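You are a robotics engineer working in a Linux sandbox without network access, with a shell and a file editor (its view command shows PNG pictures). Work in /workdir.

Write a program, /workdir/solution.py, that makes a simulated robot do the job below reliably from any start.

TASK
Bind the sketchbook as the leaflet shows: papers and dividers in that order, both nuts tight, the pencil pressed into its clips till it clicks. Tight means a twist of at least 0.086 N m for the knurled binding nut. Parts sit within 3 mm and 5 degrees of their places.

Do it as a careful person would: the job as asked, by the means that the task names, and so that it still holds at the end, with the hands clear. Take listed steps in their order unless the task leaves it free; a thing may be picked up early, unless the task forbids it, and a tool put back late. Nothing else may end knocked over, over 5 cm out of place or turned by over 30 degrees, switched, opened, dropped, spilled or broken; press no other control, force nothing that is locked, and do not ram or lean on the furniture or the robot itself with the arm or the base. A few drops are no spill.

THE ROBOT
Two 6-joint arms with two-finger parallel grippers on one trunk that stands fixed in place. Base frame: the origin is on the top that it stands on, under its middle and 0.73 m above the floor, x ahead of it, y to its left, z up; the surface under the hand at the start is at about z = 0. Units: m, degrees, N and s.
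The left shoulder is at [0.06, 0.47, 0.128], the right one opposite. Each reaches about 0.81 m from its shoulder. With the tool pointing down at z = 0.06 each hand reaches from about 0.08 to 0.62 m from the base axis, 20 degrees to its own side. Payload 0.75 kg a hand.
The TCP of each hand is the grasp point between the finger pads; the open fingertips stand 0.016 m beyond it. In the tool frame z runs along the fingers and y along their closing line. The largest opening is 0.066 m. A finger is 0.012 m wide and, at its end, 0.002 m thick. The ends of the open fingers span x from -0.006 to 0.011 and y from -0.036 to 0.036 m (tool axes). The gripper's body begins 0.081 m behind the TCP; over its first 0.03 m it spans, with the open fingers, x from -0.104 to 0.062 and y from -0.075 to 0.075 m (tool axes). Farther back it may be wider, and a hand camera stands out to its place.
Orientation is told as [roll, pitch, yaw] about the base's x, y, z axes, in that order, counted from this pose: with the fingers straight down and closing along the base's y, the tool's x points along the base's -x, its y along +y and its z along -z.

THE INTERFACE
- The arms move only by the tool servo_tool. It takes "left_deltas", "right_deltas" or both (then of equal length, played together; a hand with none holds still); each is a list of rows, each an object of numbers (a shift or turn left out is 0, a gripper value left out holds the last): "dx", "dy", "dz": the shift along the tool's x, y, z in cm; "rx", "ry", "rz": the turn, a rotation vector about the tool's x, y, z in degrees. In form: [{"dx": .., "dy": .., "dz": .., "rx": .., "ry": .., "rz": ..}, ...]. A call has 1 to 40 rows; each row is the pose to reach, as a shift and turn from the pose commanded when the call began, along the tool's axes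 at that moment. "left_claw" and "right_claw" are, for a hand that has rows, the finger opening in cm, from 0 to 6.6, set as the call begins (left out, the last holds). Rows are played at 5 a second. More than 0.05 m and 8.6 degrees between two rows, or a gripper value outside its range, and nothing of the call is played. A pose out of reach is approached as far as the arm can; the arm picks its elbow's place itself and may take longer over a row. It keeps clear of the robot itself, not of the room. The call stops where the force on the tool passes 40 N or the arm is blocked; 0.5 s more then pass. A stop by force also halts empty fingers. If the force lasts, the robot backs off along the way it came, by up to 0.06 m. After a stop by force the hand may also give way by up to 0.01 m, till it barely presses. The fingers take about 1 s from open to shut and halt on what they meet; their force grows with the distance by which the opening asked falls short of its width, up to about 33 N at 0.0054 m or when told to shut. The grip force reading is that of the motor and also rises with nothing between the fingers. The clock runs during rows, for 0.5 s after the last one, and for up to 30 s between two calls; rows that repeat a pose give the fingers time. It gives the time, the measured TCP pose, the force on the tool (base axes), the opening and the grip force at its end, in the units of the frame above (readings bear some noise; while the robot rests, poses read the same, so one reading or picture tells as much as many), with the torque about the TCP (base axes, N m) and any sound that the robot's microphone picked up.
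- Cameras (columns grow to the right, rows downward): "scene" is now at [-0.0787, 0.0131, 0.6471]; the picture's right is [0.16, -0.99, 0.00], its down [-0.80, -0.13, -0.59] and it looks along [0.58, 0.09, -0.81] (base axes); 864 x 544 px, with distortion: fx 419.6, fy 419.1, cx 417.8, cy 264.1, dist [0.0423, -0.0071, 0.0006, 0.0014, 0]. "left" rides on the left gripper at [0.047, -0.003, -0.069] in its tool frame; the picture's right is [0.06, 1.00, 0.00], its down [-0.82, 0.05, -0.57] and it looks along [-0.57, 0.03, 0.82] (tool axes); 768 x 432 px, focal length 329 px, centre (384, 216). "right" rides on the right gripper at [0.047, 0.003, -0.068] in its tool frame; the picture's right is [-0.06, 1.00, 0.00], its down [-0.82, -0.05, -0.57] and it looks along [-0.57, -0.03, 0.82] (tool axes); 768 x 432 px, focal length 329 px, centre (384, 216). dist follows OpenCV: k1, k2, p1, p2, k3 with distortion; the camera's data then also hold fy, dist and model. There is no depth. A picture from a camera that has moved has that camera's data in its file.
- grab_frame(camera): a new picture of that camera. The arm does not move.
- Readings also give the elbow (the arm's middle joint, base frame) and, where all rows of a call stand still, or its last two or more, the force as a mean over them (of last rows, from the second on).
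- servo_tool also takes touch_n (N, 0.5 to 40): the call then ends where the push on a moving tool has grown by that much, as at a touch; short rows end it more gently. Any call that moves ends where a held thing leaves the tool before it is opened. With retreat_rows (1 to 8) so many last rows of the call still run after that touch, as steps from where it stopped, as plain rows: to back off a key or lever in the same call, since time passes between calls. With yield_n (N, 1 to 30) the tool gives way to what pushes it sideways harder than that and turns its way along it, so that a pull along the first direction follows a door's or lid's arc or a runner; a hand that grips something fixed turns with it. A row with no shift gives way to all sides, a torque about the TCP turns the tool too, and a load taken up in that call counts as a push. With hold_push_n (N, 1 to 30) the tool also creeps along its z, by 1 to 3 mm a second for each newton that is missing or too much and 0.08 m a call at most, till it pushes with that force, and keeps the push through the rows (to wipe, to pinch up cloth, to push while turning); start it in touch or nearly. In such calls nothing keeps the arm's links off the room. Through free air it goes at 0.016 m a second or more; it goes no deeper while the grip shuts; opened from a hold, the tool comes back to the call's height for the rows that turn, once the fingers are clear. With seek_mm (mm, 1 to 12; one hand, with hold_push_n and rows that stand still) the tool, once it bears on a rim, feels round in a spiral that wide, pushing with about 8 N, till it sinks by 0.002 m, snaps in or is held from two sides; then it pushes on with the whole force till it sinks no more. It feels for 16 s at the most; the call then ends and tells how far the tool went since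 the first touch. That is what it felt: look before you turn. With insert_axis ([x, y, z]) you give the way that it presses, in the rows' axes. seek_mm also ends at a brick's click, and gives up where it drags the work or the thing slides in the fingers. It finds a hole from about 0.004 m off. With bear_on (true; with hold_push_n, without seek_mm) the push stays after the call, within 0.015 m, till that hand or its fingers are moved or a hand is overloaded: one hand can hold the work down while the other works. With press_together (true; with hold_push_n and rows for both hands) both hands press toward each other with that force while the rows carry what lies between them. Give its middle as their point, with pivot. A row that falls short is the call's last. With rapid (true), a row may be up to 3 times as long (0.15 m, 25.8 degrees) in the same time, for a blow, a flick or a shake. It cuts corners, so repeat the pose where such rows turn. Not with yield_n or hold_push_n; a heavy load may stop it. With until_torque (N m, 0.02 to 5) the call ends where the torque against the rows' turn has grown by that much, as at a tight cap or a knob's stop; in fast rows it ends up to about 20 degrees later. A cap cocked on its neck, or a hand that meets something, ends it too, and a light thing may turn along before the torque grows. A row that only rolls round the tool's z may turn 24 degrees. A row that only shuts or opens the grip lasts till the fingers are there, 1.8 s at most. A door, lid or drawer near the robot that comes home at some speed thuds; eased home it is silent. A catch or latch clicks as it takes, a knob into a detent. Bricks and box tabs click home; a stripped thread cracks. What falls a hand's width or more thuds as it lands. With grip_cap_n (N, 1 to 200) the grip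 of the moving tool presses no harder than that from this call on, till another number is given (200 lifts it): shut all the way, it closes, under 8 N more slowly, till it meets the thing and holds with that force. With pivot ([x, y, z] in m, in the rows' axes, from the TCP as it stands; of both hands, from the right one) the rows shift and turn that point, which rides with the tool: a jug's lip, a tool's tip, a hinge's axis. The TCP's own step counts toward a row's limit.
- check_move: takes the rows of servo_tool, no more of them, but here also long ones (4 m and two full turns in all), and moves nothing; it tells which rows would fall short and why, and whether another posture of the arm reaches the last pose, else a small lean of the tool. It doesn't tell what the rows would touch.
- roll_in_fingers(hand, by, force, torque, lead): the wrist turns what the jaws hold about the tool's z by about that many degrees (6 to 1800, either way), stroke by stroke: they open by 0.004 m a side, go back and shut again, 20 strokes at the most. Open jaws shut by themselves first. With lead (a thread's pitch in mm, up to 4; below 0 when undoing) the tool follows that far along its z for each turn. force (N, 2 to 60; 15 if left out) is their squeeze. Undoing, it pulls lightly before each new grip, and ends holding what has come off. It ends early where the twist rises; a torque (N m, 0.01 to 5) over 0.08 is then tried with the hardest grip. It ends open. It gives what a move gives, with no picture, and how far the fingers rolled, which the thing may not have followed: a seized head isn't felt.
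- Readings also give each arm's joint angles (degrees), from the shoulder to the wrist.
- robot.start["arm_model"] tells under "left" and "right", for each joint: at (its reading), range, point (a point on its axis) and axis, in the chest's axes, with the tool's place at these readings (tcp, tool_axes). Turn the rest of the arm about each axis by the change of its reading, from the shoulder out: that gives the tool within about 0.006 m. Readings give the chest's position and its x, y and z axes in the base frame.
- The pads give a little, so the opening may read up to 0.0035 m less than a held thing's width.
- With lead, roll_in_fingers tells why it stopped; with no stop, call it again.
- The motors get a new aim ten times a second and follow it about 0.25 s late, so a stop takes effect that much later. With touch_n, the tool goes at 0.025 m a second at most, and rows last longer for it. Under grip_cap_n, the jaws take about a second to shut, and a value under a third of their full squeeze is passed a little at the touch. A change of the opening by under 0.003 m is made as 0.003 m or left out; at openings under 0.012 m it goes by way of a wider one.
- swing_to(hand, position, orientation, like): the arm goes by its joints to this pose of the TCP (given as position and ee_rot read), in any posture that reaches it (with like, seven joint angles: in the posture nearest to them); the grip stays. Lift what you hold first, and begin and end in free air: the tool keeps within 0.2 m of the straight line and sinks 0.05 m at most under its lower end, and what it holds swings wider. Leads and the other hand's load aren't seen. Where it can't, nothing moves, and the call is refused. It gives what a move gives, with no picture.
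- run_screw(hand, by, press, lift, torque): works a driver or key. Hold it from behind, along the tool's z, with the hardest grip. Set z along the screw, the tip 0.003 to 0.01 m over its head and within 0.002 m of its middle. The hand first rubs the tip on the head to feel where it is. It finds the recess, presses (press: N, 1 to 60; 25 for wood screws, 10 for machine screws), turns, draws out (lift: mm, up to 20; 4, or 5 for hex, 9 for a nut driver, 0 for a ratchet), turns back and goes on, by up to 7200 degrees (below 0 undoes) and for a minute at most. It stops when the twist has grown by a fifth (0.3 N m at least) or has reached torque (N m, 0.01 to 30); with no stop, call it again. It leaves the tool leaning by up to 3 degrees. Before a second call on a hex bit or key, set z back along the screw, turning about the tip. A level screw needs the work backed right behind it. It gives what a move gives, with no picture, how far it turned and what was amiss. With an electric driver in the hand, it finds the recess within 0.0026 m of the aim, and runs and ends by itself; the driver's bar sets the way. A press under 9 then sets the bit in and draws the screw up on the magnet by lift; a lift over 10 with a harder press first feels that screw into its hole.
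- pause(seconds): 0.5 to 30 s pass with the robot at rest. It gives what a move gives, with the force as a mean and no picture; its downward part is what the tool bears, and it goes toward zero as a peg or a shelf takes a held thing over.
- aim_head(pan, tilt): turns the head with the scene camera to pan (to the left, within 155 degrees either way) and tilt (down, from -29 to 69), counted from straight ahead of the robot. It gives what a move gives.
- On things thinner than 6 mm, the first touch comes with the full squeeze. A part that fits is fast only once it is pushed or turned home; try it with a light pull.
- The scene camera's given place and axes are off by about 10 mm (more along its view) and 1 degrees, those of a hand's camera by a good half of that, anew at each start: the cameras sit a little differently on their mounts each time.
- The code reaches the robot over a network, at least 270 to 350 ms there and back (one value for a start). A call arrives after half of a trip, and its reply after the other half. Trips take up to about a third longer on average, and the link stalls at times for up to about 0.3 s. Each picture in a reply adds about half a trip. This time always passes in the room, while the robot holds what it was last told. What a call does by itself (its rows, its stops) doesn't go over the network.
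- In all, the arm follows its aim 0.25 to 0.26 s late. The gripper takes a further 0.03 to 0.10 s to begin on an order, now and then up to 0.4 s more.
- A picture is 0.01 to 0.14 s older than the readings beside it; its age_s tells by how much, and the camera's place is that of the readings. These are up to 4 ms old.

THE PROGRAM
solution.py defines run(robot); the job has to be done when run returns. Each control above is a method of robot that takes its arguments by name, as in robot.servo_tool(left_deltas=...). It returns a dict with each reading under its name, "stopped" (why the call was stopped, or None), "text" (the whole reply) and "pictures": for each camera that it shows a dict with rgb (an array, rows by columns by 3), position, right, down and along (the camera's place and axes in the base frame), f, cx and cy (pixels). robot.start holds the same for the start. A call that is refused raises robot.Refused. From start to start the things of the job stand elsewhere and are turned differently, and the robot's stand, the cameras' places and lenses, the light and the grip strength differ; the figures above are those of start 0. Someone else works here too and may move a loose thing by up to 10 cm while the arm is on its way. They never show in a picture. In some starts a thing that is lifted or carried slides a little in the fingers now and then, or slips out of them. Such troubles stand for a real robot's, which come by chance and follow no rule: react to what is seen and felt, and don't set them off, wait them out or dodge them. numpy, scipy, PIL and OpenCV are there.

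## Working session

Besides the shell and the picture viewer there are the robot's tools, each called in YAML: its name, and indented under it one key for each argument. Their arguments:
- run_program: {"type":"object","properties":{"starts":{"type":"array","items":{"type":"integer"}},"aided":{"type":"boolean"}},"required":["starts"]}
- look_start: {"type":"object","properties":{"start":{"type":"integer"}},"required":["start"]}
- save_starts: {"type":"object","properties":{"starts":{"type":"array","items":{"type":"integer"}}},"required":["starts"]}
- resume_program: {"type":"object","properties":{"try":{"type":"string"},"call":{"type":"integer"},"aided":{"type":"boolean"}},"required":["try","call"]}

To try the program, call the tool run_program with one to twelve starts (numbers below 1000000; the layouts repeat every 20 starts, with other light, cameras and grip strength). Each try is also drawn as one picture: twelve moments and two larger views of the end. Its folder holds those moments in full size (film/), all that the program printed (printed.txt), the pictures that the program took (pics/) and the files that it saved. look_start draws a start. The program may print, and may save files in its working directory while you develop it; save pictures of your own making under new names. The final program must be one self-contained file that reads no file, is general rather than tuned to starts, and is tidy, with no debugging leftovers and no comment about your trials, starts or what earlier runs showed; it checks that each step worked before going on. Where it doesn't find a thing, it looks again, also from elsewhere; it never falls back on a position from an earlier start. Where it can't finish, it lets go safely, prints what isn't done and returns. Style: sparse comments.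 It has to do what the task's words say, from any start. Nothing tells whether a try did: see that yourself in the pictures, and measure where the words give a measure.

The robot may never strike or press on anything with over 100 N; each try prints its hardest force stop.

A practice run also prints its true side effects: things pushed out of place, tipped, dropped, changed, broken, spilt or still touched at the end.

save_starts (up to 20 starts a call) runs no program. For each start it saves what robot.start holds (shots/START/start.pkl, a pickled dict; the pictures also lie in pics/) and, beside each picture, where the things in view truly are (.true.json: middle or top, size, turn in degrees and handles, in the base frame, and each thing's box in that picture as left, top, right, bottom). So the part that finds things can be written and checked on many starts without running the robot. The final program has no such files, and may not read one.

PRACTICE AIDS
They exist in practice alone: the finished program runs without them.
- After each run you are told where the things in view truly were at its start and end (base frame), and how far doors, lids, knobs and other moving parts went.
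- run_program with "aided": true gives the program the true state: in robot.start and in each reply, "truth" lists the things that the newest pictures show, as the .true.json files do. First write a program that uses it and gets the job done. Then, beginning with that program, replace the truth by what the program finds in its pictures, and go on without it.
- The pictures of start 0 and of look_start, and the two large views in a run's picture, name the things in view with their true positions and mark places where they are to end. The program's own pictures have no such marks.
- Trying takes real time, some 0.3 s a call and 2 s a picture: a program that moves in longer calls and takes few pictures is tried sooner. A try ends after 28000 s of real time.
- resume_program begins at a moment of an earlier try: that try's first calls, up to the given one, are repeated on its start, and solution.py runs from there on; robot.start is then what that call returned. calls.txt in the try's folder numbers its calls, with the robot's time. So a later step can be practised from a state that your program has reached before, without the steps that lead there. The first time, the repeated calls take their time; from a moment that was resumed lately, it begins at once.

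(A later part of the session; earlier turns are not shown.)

View /workdir/v/a.png

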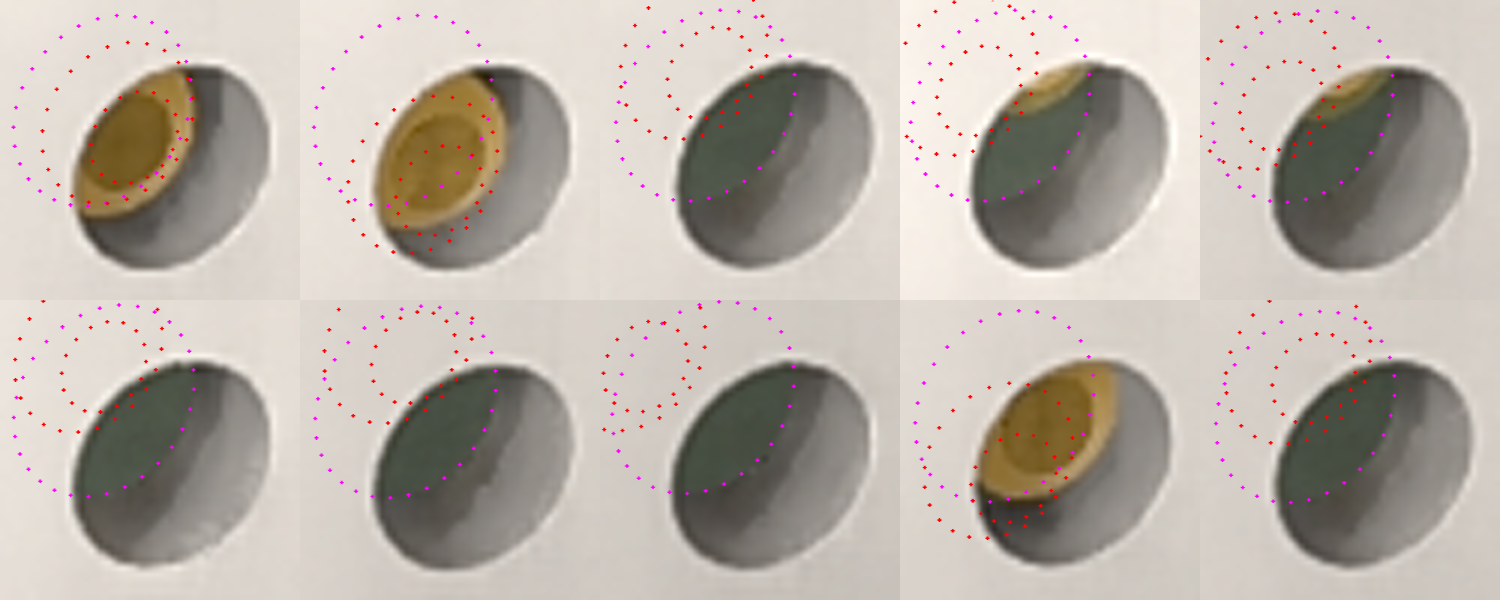

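```bash
cd /workdir && ls && cat src/a_geom.py src/b_view.py
```

```text
dev
pics
runs
shots
solution.py
src
start0
v
"""Binds the sketchbook: stacks the leaves on the posts, tightens both nuts, clips the pencil in."""
import cv2
import numpy as np
from scipy.ndimage import gaussian_filter1d
from scipy.spatial.transform import Rotation

MM = 0.001
DEG = np.pi / 180
EX, EY, EZ = np.eye(3)
DOWN = np.diag([-1.0, 1.0, -1.0])


class Trouble(Exception):
    pass


def rot(vec):
    return cv2.Rodrigues(np.asarray(vec, float).reshape(3, 1))[0]


def rotvec(R):
    return Rotation.from_matrix(R).as_rotvec()


def frame(p=(0, 0, 0), R=np.eye(3)):
    T = np.eye(4)
    T[:3, :3], T[:3, 3] = R, p
    return T


def flat(p, yaw):
    return frame(p, rot(EZ * yaw))


def inv(T):
    return frame(-T[:3, :3].T @ T[:3, 3], T[:3, :3].T)


def apply(T, pts):
    return np.asarray(pts, float) @ T[:3, :3].T + T[:3, 3]


def shifted(T, d):
    return frame(T[:3, 3] + d, T[:3, :3])


def gap(A, B):
    """Shift and turn, in the parent's axes, that take frame A to frame B."""
    return np.r_[B[:3, 3] - A[:3, 3], rotvec(B[:3, :3] @ A[:3, :3].T)]


def nudged(T, d):
    return frame(T[:3, 3] + d[:3], rot(d[3:]) @ T[:3, :3])


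def yaw_of(T):
    return np.arctan2(T[1, 0], T[0, 0])


def tilt_of(T):
    return np.arccos(np.clip(T[2, 2], -1, 1))


def wrap(a):
    return (a + np.pi) % (2 * np.pi) - np.pi


def unit(v):
    return v / np.maximum(np.linalg.norm(v, axis=-1, keepdims=True), 1e-12)


def norm(v):
    return float(np.linalg.norm(v))


def hand_down(p, yaw):
    return frame(p, rot(EZ * yaw) @ DOWN)


# Colours are log(R/G), log(B/G) and log brightness, with the table top as the reference.
TABLE = np.array([-0.19, -0.11, 0.0])
HUES = {'blue': (-0.28, 0.35), 'brown': (0.26, -0.46), 'orange': (0.52, -0.60), 'red': (0.93, -0.10),
        'yellow': (0.17, -1.10), 'walnut': (0.36, -0.28), 'brass': (0.14, -0.85), 'table': (-0.19, -0.11)}
GAMMA = 2.2


def sample(img, uv):
    shape = uv.shape[:-1]
    uv = uv.astype(np.float32).reshape(shape[0], -1, 2)
    out = cv2.remap(img, uv, None, cv2.INTER_LINEAR, borderMode=cv2.BORDER_REPLICATE)
    return out.reshape(shape + img.shape[2:])


def step(x, width):
    return 0.5 + 0.5 * np.tanh(x / width)


def given_pose(pic):
    return frame(pic['position'], Rotation.from_matrix(np.c_[pic['right'], pic['down'], pic['along']]).as_matrix())


class View:
    """A picture with the camera's pose and a mask of the pixels that nothing of the robot hides."""

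    def __init__(self, pic, pose):
        self.rgb = pic['rgb'].astype(np.float32)
        self.pose = pose
        self.focal = np.array([pic['f'], pic.get('fy', pic['f'])])
        self.centre = np.array([pic['cx'], pic['cy']]) - 0.5
        self.dist = np.array(pic.get('dist', np.zeros(5)), float)
        self.free = np.zeros(self.rgb.shape[:2], np.float32)
        self.free[3:-3, 3:-3] = 1
        log = np.log(cv2.GaussianBlur(self.rgb, (0, 0), 1.0) + 6)
        tone = np.dstack([log[..., 0] - log[..., 1], log[..., 2] - log[..., 1], log.mean(2)])
        few = tone[::3, ::3].reshape(-1, 3)
        green = few[(few[:, 0] < -0.09) & (few[:, 1] < -0.02) & (few[:, 1] > -0.3) & (few[:, 2] > 3.9)]
        table = np.median(green, 0) if len(green) > 300 else TABLE + [0, 0, 4.8]
        self.tone = (tone - table + TABLE).astype(np.float32)
        self.maps = {}

    @property
    def eye(self):
        return self.pose[:3, 3]

    def pixel(self, pts):
        c = (np.asarray(pts, float) - self.eye) @ self.pose[:3, :3]
        xy = np.clip(c[..., :2] / np.maximum(c[..., 2:], 1e-3), -2.5, 2.5)
        if self.dist.any():
            k1, k2, p1, p2, k3 = self.dist
            x, y = xy[..., 0], xy[..., 1]
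            r2 = x * x + y * y
            near = np.minimum(r2, 2.5)
            k = 1 + near * (k1 + near * (k2 + near * k3))
            xy = np.stack([x * k + 2 * p1 * x * y + p2 * (r2 + 2 * x * x), y * k + p1 * (r2 + 2 * y * y) + 2 * p2 * x * y], -1)
        return xy * self.focal + self.centre

    def hide(self, pts, margin=3, flat=False):
        """Masks the convex hull of these points, or of these pixels if flat."""
        uv = pts if flat else self.pixel(pts)
        hull = cv2.convexHull(np.round(uv).astype(np.int32))
        cv2.fillConvexPoly(self.free, hull, 0)
        cv2.polylines(self.free, [hull], True, 0, 2 * margin + 1)

    def shows(self, pts):
        return sample(self.free, self.pixel(pts)) > 0.99

    def likeness(self, colour):
        if colour not in self.maps:
            a, b, light = self.tone.transpose(2, 0, 1)
            if colour in HUES:
                size = np.hypot(*HUES[colour])
                ca, cb = np.array(HUES[colour]) / size
                along, across = (a * ca + b * cb) / size, np.abs(a * cb - b * ca)
                like = step(along - 0.55, 0.12) * step(1.8 - along, 0.2) * step(0.06 + 0.11 * size - across, 0.035)
            else:
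                like = step(0.11 - np.hypot(a, b - 0.01), 0.03)
                if colour == 'white':
                    like = like * step(light - 0.2, 0.1)
                elif colour == 'black':
                    like = like * step(-0.62 - light, 0.12)
            self.maps[colour] = like.astype(np.float32)
        return self.maps[colour]

    def plan(self, img, middle, half, res):
        """The picture laid out on the level plane through middle: rows along y, columns along x."""
        xs, ys = (np.arange(-round(h / res), round(h / res) + 1) * res for h in half)
        grid = np.stack(np.broadcast_arrays(xs[None], ys[:, None], 0.0), -1) + middle
        uv = self.pixel(grid)
        return sample(img, uv), (sample(self.free, uv) > 0.99).astype(np.float32), grid

    def edges(self, img, uv, normal, reach, falling):
        """Offsets and strengths of the three clearest edges along each normal."""
        s = np.arange(-reach - 2.5, reach + 2.6, 0.5)
        at = uv[:, None] + s[None, :, None] * normal[:, None]
        side = (normal[:, ::-1] * [1, -1])[:, None]
        profile = sum(sample(img, at + t * side) for t in (-1.5, 0, 1.5)) / 3
        if not falling:
            level = profile.mean(axis=(1, 2), keepdims=True) + 8
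            profile = (profile / level) ** GAMMA * level / GAMMA
        slope = gaussian_filter1d(profile, 1.7, axis=1, order=1, mode='nearest') * 2
        slope = np.maximum(-slope, 0) if falling else np.linalg.norm(slope.reshape(*at.shape[:2], -1), axis=2)
        a, b, c = slope[:, 3:-5], slope[:, 4:-4], slope[:, 5:-3]
        peaks = np.where((b > a) & (b >= c) & (sample(self.free, at)[:, 4:-4] > 0.99), b, 0)
        offsets = s[4:-4] + 0.25 * (a - c) / np.minimum(a - 2 * b + c, -1e-9)
        best = np.argsort(-peaks, axis=1)[:, :3]
        return np.take_along_axis(offsets, best, 1), np.take_along_axis(peaks, best, 1)


def line(a, b, out, gauge=3 * MM):
    """Rows of point, tangent and outward direction along a straight edge."""
    a, b = np.array(a, float), np.array(b, float)
    n = max(2, int(norm(b - a) / gauge))
    t = (np.arange(n)[:, None] + 0.5) / n
    return np.hstack([a + t * (b - a), np.tile(np.r_[unit(b - a), out], (n, 1))])


def ring(centre, radius, n, start=0.0, sweep=2 * np.pi):
    t = start + (np.arange(n) + 0.5) / n * sweep
    out = np.c_[np.cos(t), np.sin(t), np.zeros(n)]
    return np.hstack([centre + radius * out, np.cross(EZ, out), out])


def rod(a, b, radius, eye, gauge=2 * MM):
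    a, b = np.array(a, float), np.array(b, float)
    side = unit(np.cross(b - a, eye - a))
    return np.vstack([line(a + s * radius * side, b + s * radius * side, s * side, gauge) for s in (1, -1)])


def prism(corners, low, high, eye, rims=True):
    """The outline of an upright prism, with the top rims of the walls that face the eye."""
    edges = []
    for a, b in zip(corners, np.roll(corners, -1, axis=0)):
        out = unit(np.array([b[1] - a[1], a[0] - b[0], 0]))
        facing = out[:2] @ (eye[:2] - a)
        wall = facing * (high - low) / max(norm(eye - [*(a + b) / 2, high]) ** 2, 1e-9)
        edges.append(line([*a, low if facing > 0 else high], [*b, low if facing > 0 else high], out))
        if rims and wall > 0.012:
            edges.append(line([*a, high], [*b, high], out))
    return np.vstack(edges)


class Fit:
    def __init__(self, pose, info, hits, seen):
        self.pose, self.info, self.hits, self.seen = pose, info, hits, seen
        self.share = hits / max(seen, 1)


def fit(view, shape, pose, spread, reaches, colour=None, prior=None):
    """Moves a thing's pose till its edges lie on those of the picture or of a colour's region.

    spread gives the standard deviations of the prior pose: three shifts and three turns in base axes.
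    """
    prior = pose if prior is None else prior
    stiff = np.diag(1 / np.asarray(spread, float) ** 2)
    img, faint = (view.likeness(colour), 0.04) if colour else (view.rgb, 1.5)
    info, hits, seen = np.zeros((6, 6)), 0, 0
    for reach in reaches:
        rows = shape(apply(inv(pose), view.eye))
        rows = rows[view.shows(apply(pose, rows[:, :3]))] if len(rows) else rows
        if len(rows) < 4:
            return Fit(pose, info, 0, 0)
        pts = apply(pose, rows[:, :3])
        uv = view.pixel(pts)
        normal = unit(view.pixel(pts + 1e-4 * rows[:, 3:6] @ pose[:3, :3].T) - uv)[:, ::-1] * [1, -1]
        outward = view.pixel(pts + 1e-4 * rows[:, 6:9] @ pose[:3, :3].T) - uv
        normal *= np.where((normal * outward).sum(1) < 0, -1, 1)[:, None]
        offsets, strength = view.edges(img, uv, normal, reach, colour is not None)
        clear = strength > np.maximum(faint, 0.2 * strength[:, :1])
        for scale in np.array([0.6, 0.4, 0.25, 0.2]) * reach:
            pts = apply(pose, rows[:, :3])
            now = view.pixel(pts)
            miss = offsets - ((now - uv) * normal).sum(1)[:, None]
            pick = np.argmax(np.where(clear, np.sqrt(strength) / (1 + (miss / scale) ** 2), -1), 1)[:, None]
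            miss, found, power = (np.take_along_axis(x, pick, 1)[:, 0] for x in (miss, clear, strength))
            J = np.stack([((view.pixel(pts + 1e-5 * e) - now) * normal).sum(1) / 1e-5 for e in np.eye(3)], 1)
            J = np.hstack([J, np.cross(pts - pose[:3, 3], J)])
            w = found * np.minimum(1, power / (3 * faint)) / (1 + (miss / scale) ** 2) ** 2 / max(0.7, reach / 4) ** 2
            info = J.T @ (J * w[:, None])
            pose = nudged(pose, np.linalg.solve(info + stiff, J.T @ (w * miss) + stiff @ gap(pose, prior)))
        hits, seen = int((found & (np.abs(miss) < max(0.9, reach / 4))).sum()), len(rows)
    return Fit(pose, info, hits, seen)


def spread(across, height, tilt, yaw):
    return np.array([across * MM, across * MM, height * MM, tilt * DEG, tilt * DEG, yaw * DEG])


def find_bar(view, colour, size, middle, half, yaws, res=1.5 * MM, allowed=None):
    """Best match of a coloured rectangle on a level plane: its score from 0 to 1 and its pose."""
    length, width = size
    pad = length / 2 + 10 * MM
    like, free, grid = view.plan(view.likeness(colour), middle, np.add(half, pad), res)
    n = int(pad / res)
    y, x = np.mgrid[-n:n + 1, -n:n + 1] * res
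    best = (0.0, flat(middle, yaws[0]))
    for yaw in yaws:
        u, v = x * np.cos(yaw) + y * np.sin(yaw), y * np.cos(yaw) - x * np.sin(yaw)
        beyond = np.maximum(np.abs(u) - length / 2, np.abs(v) - width / 2)
        score = 1
        for band, value in (((beyond < 0) & (beyond > -9 * MM), like), ((beyond > MM) & (beyond < 8 * MM), 1 - like)):
            band = (band / band.sum()).astype(np.float32)
            shown = cv2.matchTemplate(free, band, cv2.TM_CCORR)
            score = score * cv2.matchTemplate(value * free, band, cv2.TM_CCORR) / np.maximum(shown, 0.45)
        places = grid[n:-n, n:-n]
        if allowed:
            score = score * allowed(places)
        k = np.unravel_index(np.argmax(score), score.shape)
        if score[k] > best[0]:
            best = (float(score[k]), flat(places[k], yaw))
    return best
```

```bash
cd /workdir && cat src/c_parts.py src/d_arm.py
```

```text
LENGTH, WIDTH = 160 * MM, 56 * MM
POSTS = np.array([[-55, 19.5, 0], [55, 19.5, 0]]) * MM
POST_TOP, POST_RADIUS, HOLE_RADIUS = 50 * MM, 2.45 * MM, 3 * MM
RISER = 26 * MM


def rectangle(length, width):
    return np.array([[-1, -1], [1, -1], [1, 1], [-1, 1]]) * [length / 2, width / 2]


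def box(length, width, low, high):
    return np.array([[*corner, z] for corner in rectangle(length, width) for z in (low, high)])


class Leaf:
    """A flat part. Its frame is in the middle of its underside, x toward the tabs, y toward the spine."""

    def __init__(self, name, colour, thick, squeeze, width=WIDTH, tab=False):
        self.name, self.colour, self.thick, self.squeeze, self.width, self.tab = name, colour, thick, squeeze, width, tab
        self.holes = POSTS * [1, width == WIDTH, 0]
        self.pose = None

    def outline(self, eye, rims=False):
        rows = prism(rectangle(LENGTH, self.width), 0, self.thick, eye, rims)
        return rows[rows[:, 0] < LENGTH / 2 - 0.1 * MM] if self.tab else rows

    def shape(self, eye):
        return np.vstack([self.outline(eye, True)] + [ring(h + EZ * self.thick, HOLE_RADIUS, 12) for h in self.holes])

    def corners(self):
        return box(LENGTH + 16 * MM * self.tab, self.width, 0, self.thick)


def post_edges(eye, base):
    rows = []
    for post in POSTS:
        rows.append(rod(post + EZ * (base + MM), post + EZ * (POST_TOP - 2.5 * MM), POST_RADIUS, eye))
        away = np.arctan2(*(post - eye)[1::-1])
        rows.append(ring(post + EZ * POST_TOP, 1.4 * MM, 5, away - 0.8, 1.6))
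    return np.vstack(rows)


def stands_out(view, spots, radius):
    """How much the colour at these spots differs from that round them, on average."""
    spots = spots[view.shows(spots)]
    if not len(spots):
        return 0.0
    inner, outer = (sample(view.tone, view.pixel(spots[:, None] + ring(0, k * radius, 10)[:, :3])) for k in (0.5, 1.9))
    return float(np.linalg.norm(inner - np.median(outer, 1, keepdims=True), axis=2).mean())


def fit_leaf(view, leaf, guess, room, shape=None):
    rough = fit(view, leaf.outline, guess, room, (20, 12, 6), leaf.colour)
    return fit(view, shape or leaf.shape, rough.pose, room, (6, 3.5, 2.5, 2.5), prior=guess)


def find_leaf(view, leaf, near, half, turn):
    """The best match for a leaf that lies level at the height of near, within half and turn of it."""
    yaws = yaw_of(near) + np.arange(-turn, turn + 1, 3) * DEG
    score, top = find_bar(view, leaf.colour, (LENGTH, leaf.width), near[:3, 3] + EZ * leaf.thick, (half, half), yaws)
    return score, shifted(top, -EZ * leaf.thick)


class Book:
    """The back cover and what is stacked on it."""

    def __init__(self):
        self.leaves = [Leaf('back cover', 'blue', 3 * MM, 20)]
        self.pose = None

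    @property
    def height(self):
        return sum(leaf.thick for leaf in self.leaves)

    def seat(self, leaf):
        """Where a leaf lies, or is to lie, in the book's frame."""
        below = self.leaves[:self.leaves.index(leaf)] if leaf in self.leaves else self.leaves
        return frame(POSTS[0] - leaf.holes[0] + EZ * sum(other.thick for other in below))

    @property
    def top(self):
        return [leaf for leaf in self.leaves if leaf.width == WIDTH][-1]

    def posts(self, eye):
        return post_edges(eye, self.height)

    def shape(self, eye):
        seat = self.seat(self.top)[:3, 3]
        return np.vstack([self.top.outline(eye - seat, True) + np.r_[seat, np.zeros(6)], self.posts(eye)])

    def fit(self, view, guess, room):
        seat = self.seat(self.top)
        rough = fit(view, self.top.outline, guess @ seat, room, (20, 12, 6), self.top.colour)
        return fit(view, self.shape, rough.pose @ inv(seat), room, (9, 6, 3.5, 2.5, 2.5), prior=guess)


JOINTS = [0, 1, 3, 4, 5, 6]
OPEN = 66 * MM
TIP = 16.5 * MM
# One finger in the tool frame, with y counted from its pad: both corners of its tip and a point up each edge.
FINGER = np.array([[8.6, 0.4, 17.4], [-1.2, -0.1, 16.0], [15.6, 18.1, -20.0], [-18.3, 4.7, -30.0]]) * MM


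def fingers(opening):
    return [(FINGER + [0, opening / 2, 0]) * [1, side, 1] for side in (1, -1)]


def finger_edges(opening):
    rows = []
    for side, (a, b, c, d) in zip((1, -1), fingers(opening)):
        rows += [line(a, b, EZ, 1.5 * MM), line(a, c, EY * side, 1.5 * MM), line(b, d, -EY * side, 2 * MM)]
    return np.vstack(rows)


class Arm:
    """One arm with its camera. It learns the errors of its joints and makes up for their friction."""

    def __init__(self, robot, side):
        self.robot, self.side = robot, side
        model, chest = robot.start['arm_model'][side], np.array(robot.start['chest position'])
        self.zero = np.radians(model['at'])[JOINTS]
        self.limits = np.radians(model['range'])[JOINTS]
        self.points = np.array(model['point'])[JOINTS] + chest
        self.axes = unit(np.array(model['axis'])[JOINTS])
        self.home = frame(model['tcp'] + chest, Rotation.from_matrix(np.transpose(model['tool_axes'])).as_matrix())
        self.mount = inv(self.home) @ given_pose(robot.start['pictures'][side])
        self.mount[:3, 3] = np.array([46.8, -2.9 if side == 'left' else 2.9, -69]) * MM
        # Six joint offsets, the camera's shift and turn on its mount, and x, y and yaw of a landmark.
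        self.errors = np.zeros(15)
        self.doubt = np.diag(np.r_[np.array([1, 0.6, 1, 2.5, 2.5, 2.5]) * DEG, [5 * MM] * 3, [0.6 * DEG] * 3, 0, 0, 0] ** 2)
        self.trim = np.zeros((2, 6))
        self.aim = None
        self.take(robot.start)

    def chain(self, q):
        T, axes, points = np.eye(4), [], []
        for axis, point, angle in zip(self.axes, self.points, q - self.zero):
            axes.append(T[:3, :3] @ axis)
            points.append(apply(T, point))
            R = rot(axis * angle)
            T = T @ frame(point - R @ point, R)
        return T @ self.home, np.array(axes), np.array(points)

    def fk(self, q):
        return self.chain(q)[0]

    def ik(self, goal, q):
        for _ in range(40):
            T, axes, points = self.chain(q)
            J = np.vstack([np.cross(axes, T[:3, 3] - points).T, axes.T])
            change = np.linalg.solve(J.T @ J + 1e-6 * np.eye(6), J.T @ gap(T, goal))
            q = q + change * min(1, 0.3 / max(np.abs(change).max(), 1e-9))
            if np.abs(change).max() < 1e-5:
                break
        return q

    @property
    def tool(self):
        return self.fk(self.q + self.errors[:6])

    def camera(self, q):
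        return self.fk(q + self.errors[:6]) @ self.mount @ frame(self.errors[6:9], rot(self.errors[9:12]))

    def solve(self, goal):
        """The joint readings at which the tool is truly at goal, or None."""
        q = self.q + self.errors[:6]
        here, there = (np.arctan2(*(T[:3, 3] - self.points[0])[1::-1]) for T in (self.tool, goal))
        q[0] += wrap(there - here) * self.axes[0, 2]
        q[5] += yaw_of(inv(self.fk(q)) @ goal) * np.sign(self.axes[5] @ self.home[:3, 2])
        q = self.ik(goal, q)
        missed = norm(gap(self.fk(q), goal))
        q = q - self.errors[:6]
        q[5] = wrap(q[5])
        inside = np.all((q > self.limits[:, 0] + 2 * DEG) & (q < self.limits[:, 1] - 2 * DEG))
        return q if inside and missed < 1e-3 else None

    def take(self, reply):
        self.reply = reply
        R = Rotation.from_euler('xyz', reply[self.side + '_ee_rot'], degrees=True).as_matrix() @ DOWN
        self.q = self.ik(frame(reply[self.side + '_position'], R), np.radians(reply[self.side + '_joint angles'])[JOINTS])
        self.opening = reply[self.side + '_opening']

    def slack(self, q):
        """How far each joint's aim must lead it to move it down or up."""
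        points = self.chain(q)[2]
        out = norm((points[4] - points[0])[:2])
        return np.array([[-0.15, -0.1 - 4.9 * out, -0.7, -0.15, -0.2, -0.2],
                         [0.15, 0.3 - 1.1 * out, 0.0, 0.15, 0.2, 0.2]]) * DEG + self.trim

    def swing(self, q):
        """Goes by the joints, after which the commanded pose is known exactly."""
        aim = q + self.slack(q)[0] * [0, 1, 1, 0, 0, 0]
        T = self.fk(aim)
        angles = Rotation.from_matrix(T[:3, :3] @ DOWN).as_euler('xyz', degrees=True)
        self.take(self.robot.swing_to(hand=self.side, position=T[:3, 3].tolist(), orientation=angles.tolist(),
                                      like=np.degrees(np.insert(aim, 2, 0)).tolist()))
        self.aim = aim

    def send(self, steps, **options):
        rows = [dict(zip(('dx', 'dy', 'dz', 'rx', 'ry', 'rz'), np.r_[D[:3, 3] * 100, rotvec(D[:3, :3]) / DEG].tolist()))
                for D in steps]
        self.take(self.robot.servo_tool(**{self.side + '_deltas': rows}, **options))

    def play(self, aims, **options):
        path = [self.aim]
        for aim in aims:
            d = gap(self.fk(path[-1]), self.fk(aim))
            n = 1 + int(max(norm(d[:3]) / (45 * MM), norm(d[3:]) / (8 * DEG)))
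            path += list(np.linspace(path[-1], aim, n + 1)[1:])
        for i in range(1, len(path), 40):
            base = inv(self.fk(self.aim))
            self.send([base @ self.fk(aim) for aim in path[i:i + 40]], **options)
            self.aim = path[i:i + 40][-1]
            if self.reply['stopped']:
                self.aim = self.q
                raise Trouble(f'the {self.side} arm was stopped: {self.reply["stopped"]}')

    def move(self, *goals, pace=0.035, **options):
        """Goes through these poses in straight lines."""
        q, lead, aims = self.q, self.aim - self.q, []
        for goal in goals:
            end = self.solve(goal)
            if end is None:
                raise Trouble(f'the {self.side} arm cannot reach {np.round(goal[:3, 3], 2)}')
            start, origin = q, self.fk(q + self.errors[:6])[:3, 3]
            n = 1 + int(1.4 * max(norm(goal[:3, 3] - origin) / pace, np.abs(end - start).max() / (8 * DEG)))
            for s in np.sin(np.arange(1, n + 1) / n * np.pi / 2) ** 2:
                seed = start + s * (end - start) + self.errors[:6]
                pose = frame(origin + s * (goal[:3, 3] - origin), self.fk(seed)[:3, :3])
                last, q = q, self.ik(pose, seed) - self.errors[:6]
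                lead = np.clip(lead + 25 * (q - last), *self.slack(q))
                aims.append(q + lead)
        self.play(aims + aims[-1:] * 3, **options)
        edges, late = self.slack(q), q - self.q
        for side in (0, 1):
            sliding = (lead == edges[side]) & (np.abs(q - start) > DEG) & (np.abs(late) < 0.6 * DEG)
            self.trim[side] += 0.3 * late * sliding

    def nudge(self, goal, point=np.zeros(3)):
        """One small correction. The wrist moves in jerks, so it is left alone where it is nearly right."""
        T, axes, points = self.chain(self.q + self.errors[:6])
        change = self.ik(goal, self.q + self.errors[:6]) - self.errors[:6] - self.q
        change[3:] *= np.abs(change[3:]) > np.array([0.5, 0.5, 0.25]) * DEG
        J = np.cross(axes, apply(T, point) - points).T
        change[:3] = np.linalg.solve(J[:, :3], apply(goal, point) - apply(T, point) - J[:, 3:] @ change[3:])
        lead, (low, high) = self.aim - self.q, self.slack(self.q)
        low, high = np.clip(lead, low - 0.25 * DEG, low + 0.05 * DEG), np.clip(lead, high - 0.05 * DEG, high + 0.25 * DEG)
        self.play([self.q + change + np.clip(lead + 25 * change, low, high)] * 2)

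    def miss(self, goal, point=np.zeros(3)):
        T = self.tool
        return np.r_[apply(goal, point) - apply(T, point), gap(T, goal)[3:]]

    def settle(self, goal, across=0.7 * MM, height=0.7 * MM, tries=6, point=np.zeros(3)):
        for _ in range(tries):
            d = self.miss(goal, point)
            if norm(d[:2]) < across and abs(d[2]) < height and abs(d[5]) < 0.35 * DEG:
                return True
            self.nudge(goal, point)
        return False

    def grip(self, opening, force=200):
        self.play([self.aim] * 5, **{self.side + '_claw': opening * 100}, grip_cap_n=force)

    def look(self):
        pic = self.robot.grab_frame(camera=self.side)['pictures'][self.side]
        view = View(pic, self.camera(self.q))
        for finger in fingers(self.opening):
            a, b, c, d = view.pixel(apply(self.tool, finger))
            view.hide(np.array([a, b, a + 8 * (c - a), b + 8 * (d - b)]), flat=True)
        return view

    def update(self, H, miss, noise, gate=np.inf):
        S = H @ self.doubt @ H.T + noise
        if miss @ np.linalg.solve(S, miss) > gate:
            return False
        gain = self.doubt @ H.T @ np.linalg.inv(S)
        self.errors = self.errors + gain @ miss
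        self.doubt = self.doubt - gain @ S @ gain.T
        return True

    def find_fingers(self):
        """Learns where the camera sits on the hand from the outline of the open fingers."""
        pic = self.robot.grab_frame(camera=self.side)['pictures'][self.side]
        view, rows = View(pic, self.mount), finger_edges(OPEN)
        light = cv2.GaussianBlur(view.tone[..., 2], (0, 0), 1.7)
        uv = view.pixel(rows[:, :3])
        normal = unit(view.pixel(rows[:, :3] + 1e-4 * rows[:, 3:6]) - uv)[:, ::-1] * [1, -1]
        normal *= np.sign((normal * (view.pixel(rows[:, :3] + 1e-4 * rows[:, 6:]) - uv)).sum(1))[:, None]
        shifts = np.mgrid[-16:17, -16:17, -20:21:4].reshape(3, -1).T * MM @ self.mount[:3, :3].T
        uv = view.pixel(rows[:, :3] + shifts[:, None])
        contrast = np.clip(sample(light, uv + 4 * normal) - sample(light, uv - 4 * normal), -0.5, 0.5)
        best = shifts[np.argmax(contrast @ (1 + 2 * rows[:, 8]))]
        rows[:, 2] -= TIP
        found = fit(view, lambda eye: rows, frame(best + EZ * TIP), spread(6, 6, 1, 1), (6, 3, 2.5))
        H = np.hstack([np.zeros((6, 6)), camera_effect(view.pose, found.pose), np.zeros((6, 3))])
        noise = np.linalg.inv(found.info + np.eye(6)) + np.diag(spread(0.3, 0.3, 2, 2) ** 2)
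        return found.share > 0.6 and self.update(H, gap(found.pose, frame(EZ * TIP)), noise)

    def learn(self, view, found, height, same):
        """Learns from a thing that lies level at a known height; same if it is the one last seen, unmoved."""
        self.doubt[:6, :6] += np.eye(6) * (0.05 * DEG) ** 2
        if not same:
            self.errors[12:] = [*found.pose[:2, 3], yaw_of(found.pose)]
            self.doubt[12:], self.doubt[:, 12:] = 0, 0
            self.doubt[12:, 12:] = np.diag([0.03, 0.03, 0.2]) ** 2
        _, axes, points = self.chain(self.q + self.errors[:6])
        joints = np.vstack([np.cross(axes, found.pose[:3, 3] - points).T, axes.T])
        H = np.hstack([joints, camera_effect(view.pose, found.pose), -np.eye(6)[:, [0, 1, 5]]])
        noise = np.linalg.inv(found.info + np.eye(6)) + np.diag(spread(0.3, 0.5, 0.3, 0.15) ** 2)
        if not self.update(H, gap(found.pose, flat([*self.errors[12:14], height], self.errors[14])), noise, 40):
            return same and self.learn(view, found, height, False)
        found.pose = self.camera(self.q) @ inv(view.pose) @ found.pose
        view.pose = self.camera(self.q)
        return True


def camera_effect(camera, thing):
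    """How a shift and a turn of the camera move the pose at which it sees a thing."""
    R = camera[:3, :3]
    return np.block([[R, np.cross(R.T, thing[:3, 3] - camera[:3, 3]).T], [np.zeros((3, 3)), R]])
```

```bash
cd /workdir && cat dev/x1.py dev/lib.py dev/t7.py; ls runs dev v
```

```text
import pickle
U6=np.r_[[1e3]*3,[1/DEG]*3]
np.set_printoptions(precision=2, suppress=True, linewidth=200)
SAVE=[]
def keep(tag,view,**k):
    SAVE.append(dict(tag=tag,rgb=view.rgb.astype(np.uint8),pose=view.pose,free=view.free.astype(np.uint8),f=view.focal,c=view.centre,**k))
def level(T,z): return flat([*T[:2,3],z],yaw_of(T))
def grasp(T,flip,along,depth):
    return T@flat([0,0,0],np.pi*flip)@hand_down([along,0,TIP-depth],0)
def run(robot):
    try: job(robot)
    finally: pickle.dump(SAVE,open('views.pkl','wb'))
def job(robot):
    L,R=Arm(robot,'left'),Arm(robot,'right')
    for a in (L,R):
        a.swing(a.solve(hand_down([0.33,0.5 if a is L else -0.5,0.22],0)))
    for a in (L,R): print(a.find_fingers(),a.mount[:3,3]*1e3)
    robot.aim_head(pan=0,tilt=55)
    TR={t['name']:t for t in robot.grab_frame(camera='scene')['truth']}
    def truth(n): t=TR[n]; return flat([*t['centre'][:2],t['foot_top_z'][0]],t['yaw']*DEG)
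    book=Book(); book.pose=truth('back cover')
    def see_book(a,same,half=0.03):
        v=a.look(); seat=book.seat(book.top)
        sc,T=find_leaf(v,book.top,book.pose@seat,half,9)
        f=book.fit(v,T@inv(seat),spread(10,10,4,4)); p0=f.pose
        ok=a.learn(v,f,0,same); g=gap(book.pose,f.pose)
        print('book %.2f %.2f'%(sc,f.share),ok,gap(level(p0,0),p0)[2:5]*U6[2:5],g*U6,a.errors[:12]*np.r_[[1/DEG]*6,U6])
        keep('book',v,T=f.pose,n=len(book.leaves)); book.pose=level(f.pose,0)
    a=L if book.pose[1,3]>0 else R
    dest=flat([0.235,0.015,0],-90*DEG)
    flip=[f for f in (0,1) if all(a.solve(grasp(T,f,0,0)) is not None for T in (book.pose,dest))]
    flip=min(flip,key=lambda f:max(abs(a.solve(grasp(T,f,0,0))[5]) for T in (book.pose,dest)))
    a.move(grasp(book.pose,flip,-0.02,-0.075)); see_book(a,False)
    a.move(grasp(book.pose,flip,0,-0.015)); see_book(a,True)
    G=grasp(book.pose,flip,0,0); a.move(shifted(G,EZ*0.003),pace=0.01); a.settle(G,1*MM,0.5*MM); print('at',a.miss(G)*U6)
    a.grip(0,20); print('opening',a.opening,a.reply[a.side+'_grasp_force'])
    G2=grasp(dest,flip,0,0)
    a.move(shifted(G,EZ*0.025),shifted(G2,EZ*0.025),shifted(G2,EZ*0.002),pace=0.02); a.settle(G2,2*MM,0.5*MM)
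    a.grip(OPEN); a.move(shifted(G2,EZ*0.08)); book.pose=dest
    home={L:hand_down([0.3,0.3,0.15],-90*DEG),R:hand_down([0.3,-0.3,0.15],90*DEG)}
    a.move(home[a])
    for a in (L,):
        fl=int(a is R)
        for k,(al,yw,h) in enumerate([(-0.05,0,0.10),(-0.02,35,0.065),(-0.02,-35,0.065),(0,0,0.065)]):
            a.move(book.pose@flat([0,0,0],yw*DEG)@grasp(np.eye(4),fl,al,-h)); see_book(a,k>0)
        a.move(home[a])
    parts=[(L,'white paper block',Leaf('white','white',8*MM,200)),(R,'red divider card',Leaf('red','red',2*MM,8,tab=True)),(L,'brown paper block',Leaf('brown','brown',8*MM,20)),(R,'yellow divider card',Leaf('yellow','yellow',2*MM,8,tab=True)),(L,'black paper block',Leaf('black','black',8*MM,20)),(R,'front cover',Leaf('front','blue',3*MM,20)),(R,'walnut spine strip',Leaf('strip','walnut',4*MM,20,16*MM))]
    for a,nm,leaf in parts:
        leaf.pose=truth(nm)@frame([-0.004*leaf.tab,0,0]); flip=int(a is R); depth=2*MM
        if leaf.width<WIDTH: leaf.pose=leaf.pose@flat([0,0,0],np.pi)
        for k,h in enumerate((0.06,0.018)):
            G=grasp(leaf.pose,flip,-0.022,depth); a.move(shifted(G,EZ*h)); v=a.look()
            sc,T=find_leaf(v,leaf,leaf.pose,0.03,9); f=fit_leaf(v,leaf,T,spread(10,1.5,1,4))
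            print(nm,'%.2f %.2f'%(sc,f.share),gap(leaf.pose,f.pose)*U6); keep('pick',v,T=f.pose,leaf=leaf.name); leaf.pose=level(f.pose,RISER)
        G=grasp(leaf.pose,flip,-0.022,depth); a.move(shifted(G,EZ*0.002),pace=0.01); a.settle(G,1*MM,0.5*MM); print('at',a.miss(G)*U6)
        a.grip(0,leaf.squeeze); print('opening',a.opening,a.reply[a.side+'_grasp_force'])
        held=inv(G)@leaf.pose; a.move(shifted(G,EZ*0.05))
        def over(z,y=0): return book.pose@frame([0,19.5*MM-leaf.holes[0,1]+y,POST_TOP+z])@inv(held)
        def inhand():
            nonlocal held
            v=a.look(); f=fit_leaf(v,leaf,a.tool@held,spread(3,3,3,3)); print('  held %.2f'%f.share,gap(inv(G)@leaf.pose,inv(a.tool)@f.pose)*U6)
            held=inv(a.tool)@f.pose; keep('held',v,T=f.pose,leaf=leaf.name); return v,f
        def sight(z):
            a.move(over(z,-0.028)); v,f=inhand(); v.hide(apply(f.pose,leaf.corners()))
            b=book.fit(v,book.pose,spread(10,1,0.7,4))
            print('  book %.2f'%(b.share),gap(book.pose,b.pose)*U6); keep('posts',v,T=b.pose,n=len(book.leaves))
            book.pose=level(b.pose,b.pose[2,3])
        sight(0.02)
        for off in ([0,0],[0,0],[0.6,0],[0,0.6],[-0.6,0],[0,-0.6],[1,0],[0,1],[-1,0],[0,-1]):
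            sight(0.006); print('OFFSET',off)
            mid=apply(held,leaf.holes.mean(0))
            def tgt(z): return book.pose@frame([off[0]*MM,off[1]*MM,POST_TOP+z])@inv(held)
            def where(): return (apply(inv(book.pose)@a.tool@held,leaf.holes)-POSTS-EZ*POST_TOP).ravel()*1e3
            a.move(tgt(0.005),pace=0.01)
            for z in (0.0035,0.0015):
                n=robot_calls(a); ok=a.settle(tgt(z),0.4*MM if z<0.002 else MM,0.7*MM,8,mid); print('  settle',ok,where(),'%.1f'%(robot_calls(a)-n))
            for z in (0,-0.001,-0.002):
                a.nudge(tgt(z),mid); print('  down',z,where())
            v,f=inhand(); print('  seen',where()); keep('hole',v,T=f.pose,B=book.pose)
            a.move(shifted(a.tool,EZ*0.012),pace=0.01)
        return
def robot_calls(a): return a.reply['time_s']
import pickle,glob,sys,time,os
for f in sorted(glob.glob('/workdir/src/*.py')): exec(compile(open(f).read(),f,'exec'))
np.set_printoptions(precision=2,suppress=True,linewidth=200)
class R_: pass
U6=np.r_[[1e3]*3,[1/DEG]*3]
def draw(view,items,gamma=0.75,scale=1):
    im=(np.clip(view.rgb[:,:,::-1]/255.,0,1)**gamma*255).astype(np.uint8).copy()
    im[view.free<0.5]=(im[view.free<0.5]*0.75).astype(np.uint8)
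    im=cv2.resize(im,None,fx=scale,fy=scale,interpolation=cv2.INTER_CUBIC)
    for shape,T in items:
        r=shape(apply(inv(T),view.eye)); uv=(view.pixel(apply(T,r[:,:3]))+0.5)*scale-0.5
        for u in uv: cv2.circle(im,tuple(np.round(u*4).astype(int)),4,(255,0,255),-1,cv2.LINE_AA,2)
    return im
def mont(ims,nc,out='/workdir/v/a.png',sc=1):
    ims=list(ims)
    while len(ims)%nc: ims.append(ims[0]*0)
    m=np.vstack([np.hstack(ims[i:i+nc]) for i in range(0,len(ims),nc)])
    cv2.imwrite(out,cv2.resize(m,None,fx=sc,fy=sc,interpolation=cv2.INTER_AREA))
def plot(series,w=480,h=320,title=''):
    im=np.full((h,w,3),255,np.uint8); X=np.concatenate([np.asarray(s[0],float) for s in series]); Y=np.concatenate([np.asarray(s[1],float) for s in series])
    x0,x1,y0,y1=X.min(),X.max()+1e-9,Y.min(),Y.max()+1e-9
    for k,(x,y) in enumerate(series):
        c=[(200,0,0),(0,0,200),(0,150,0),(0,0,0),(200,0,200)][k%5]
        P=np.c_[40+(np.asarray(x)-x0)/(x1-x0)*(w-50),h-20-(np.asarray(y)-y0)/(y1-y0)*(h-40)].astype(np.int32)
        cv2.polylines(im,[P],False,c,1,cv2.LINE_AA)
        for p in P: cv2.circle(im,tuple(int(v) for v in p),2,c,-1)
    for t,p in (('%.2f'%y1,(0,24)),('%.2f'%y0,(0,h-22)),('%.2f'%x0,(40,h-4)),('%.2f'%x1,(w-50,h-4)),(title,(w//2,12))): cv2.putText(im,t,p,0,0.4,(0,0,0))
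    return im
def unkeep(d):
    v=View(dict(rgb=d['rgb'],f=d['f'][0],fy=d['f'][1],cx=d['c'][0]+.5,cy=d['c'][1]+.5,dist=d.get('dist',np.zeros(5))),d['pose']); v.free=d['free'].astype('f4'); return v
def crop(v,items,at,scale=6,size=(384,384),gamma=0.75):
    u=np.round(v.pixel(at)).astype(int); w,h=size[0]//scale,size[1]//scale; x0,y0=u[0]-w//2,u[1]-h//2
    im=(np.clip(v.rgb[:,:,::-1]/255.,0,1)**gamma*255).astype(np.uint8); im=cv2.copyMakeBorder(im,400,400,400,400,0)
    x0=np.clip(x0,-399,v.rgb.shape[1]+399-w); y0=np.clip(y0,-399,v.rgb.shape[0]+399-h)
    im=cv2.resize(im[y0+400:y0+400+h,x0+400:x0+400+w],size,interpolation=cv2.INTER_CUBIC)
    for k,(shape,T) in enumerate(items):
        r=shape(apply(inv(T),v.eye)); uv=(v.pixel(apply(T,r[:,:3]))-[x0,y0]+0.5)*np.array(size)/[w,h]-0.5
        for p in uv: cv2.circle(im,tuple(np.round(p*4).astype(int)),5,[(255,0,255),(0,0,255),(255,255,0)][k%3],-1,cv2.LINE_AA,2)
    return im
def last(): return sorted(glob.glob('/workdir/runs/*'))[-1]
exec(open('/workdir/dev/lib.py').read())
S=pickle.load(open(last()+'/views.pkl','rb')); ims=[]
for h in [d for d in S if d['tag']=='hole']:
    v=unkeep(h); T=h['T']
    ims.append(crop(v,[(lambda e:np.vstack([ring(POSTS[0],0.003,30)]),T),(lambda e:np.vstack([ring(POSTS[0]+EZ*0.05,0.0014,16),ring(POSTS[0]+EZ*0.048,0.0025,24)]),h['B'])],apply(T,POSTS[0]+EZ*0.006),6,(300,300)))
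mont(ims,5)
dev:
a1.py
a2.py
a3.py
arm1.py
base0.py
col.py
e1.py
e2.py
e3.py
e4.py
e5.py
e6.py
fing.py
fits.pkl
k1.py
k2.py
k3.py
kin0.py
last.sh
lib.py
mont.py
mounts.pkl
t1.py
t2.py
t3.py
t4.py
t5.py
t6.py
t7.py
t8.py
x1.py

runs:
002_start0
003_start0
004_start0
005_start1
005_start2
005_start4
005_start9
006_start2
007_start2
008_start2
009_start2
010_start2

v:
a.png
b.png
m0.png
m1.png
m2.png
m3.png
m4.png
```

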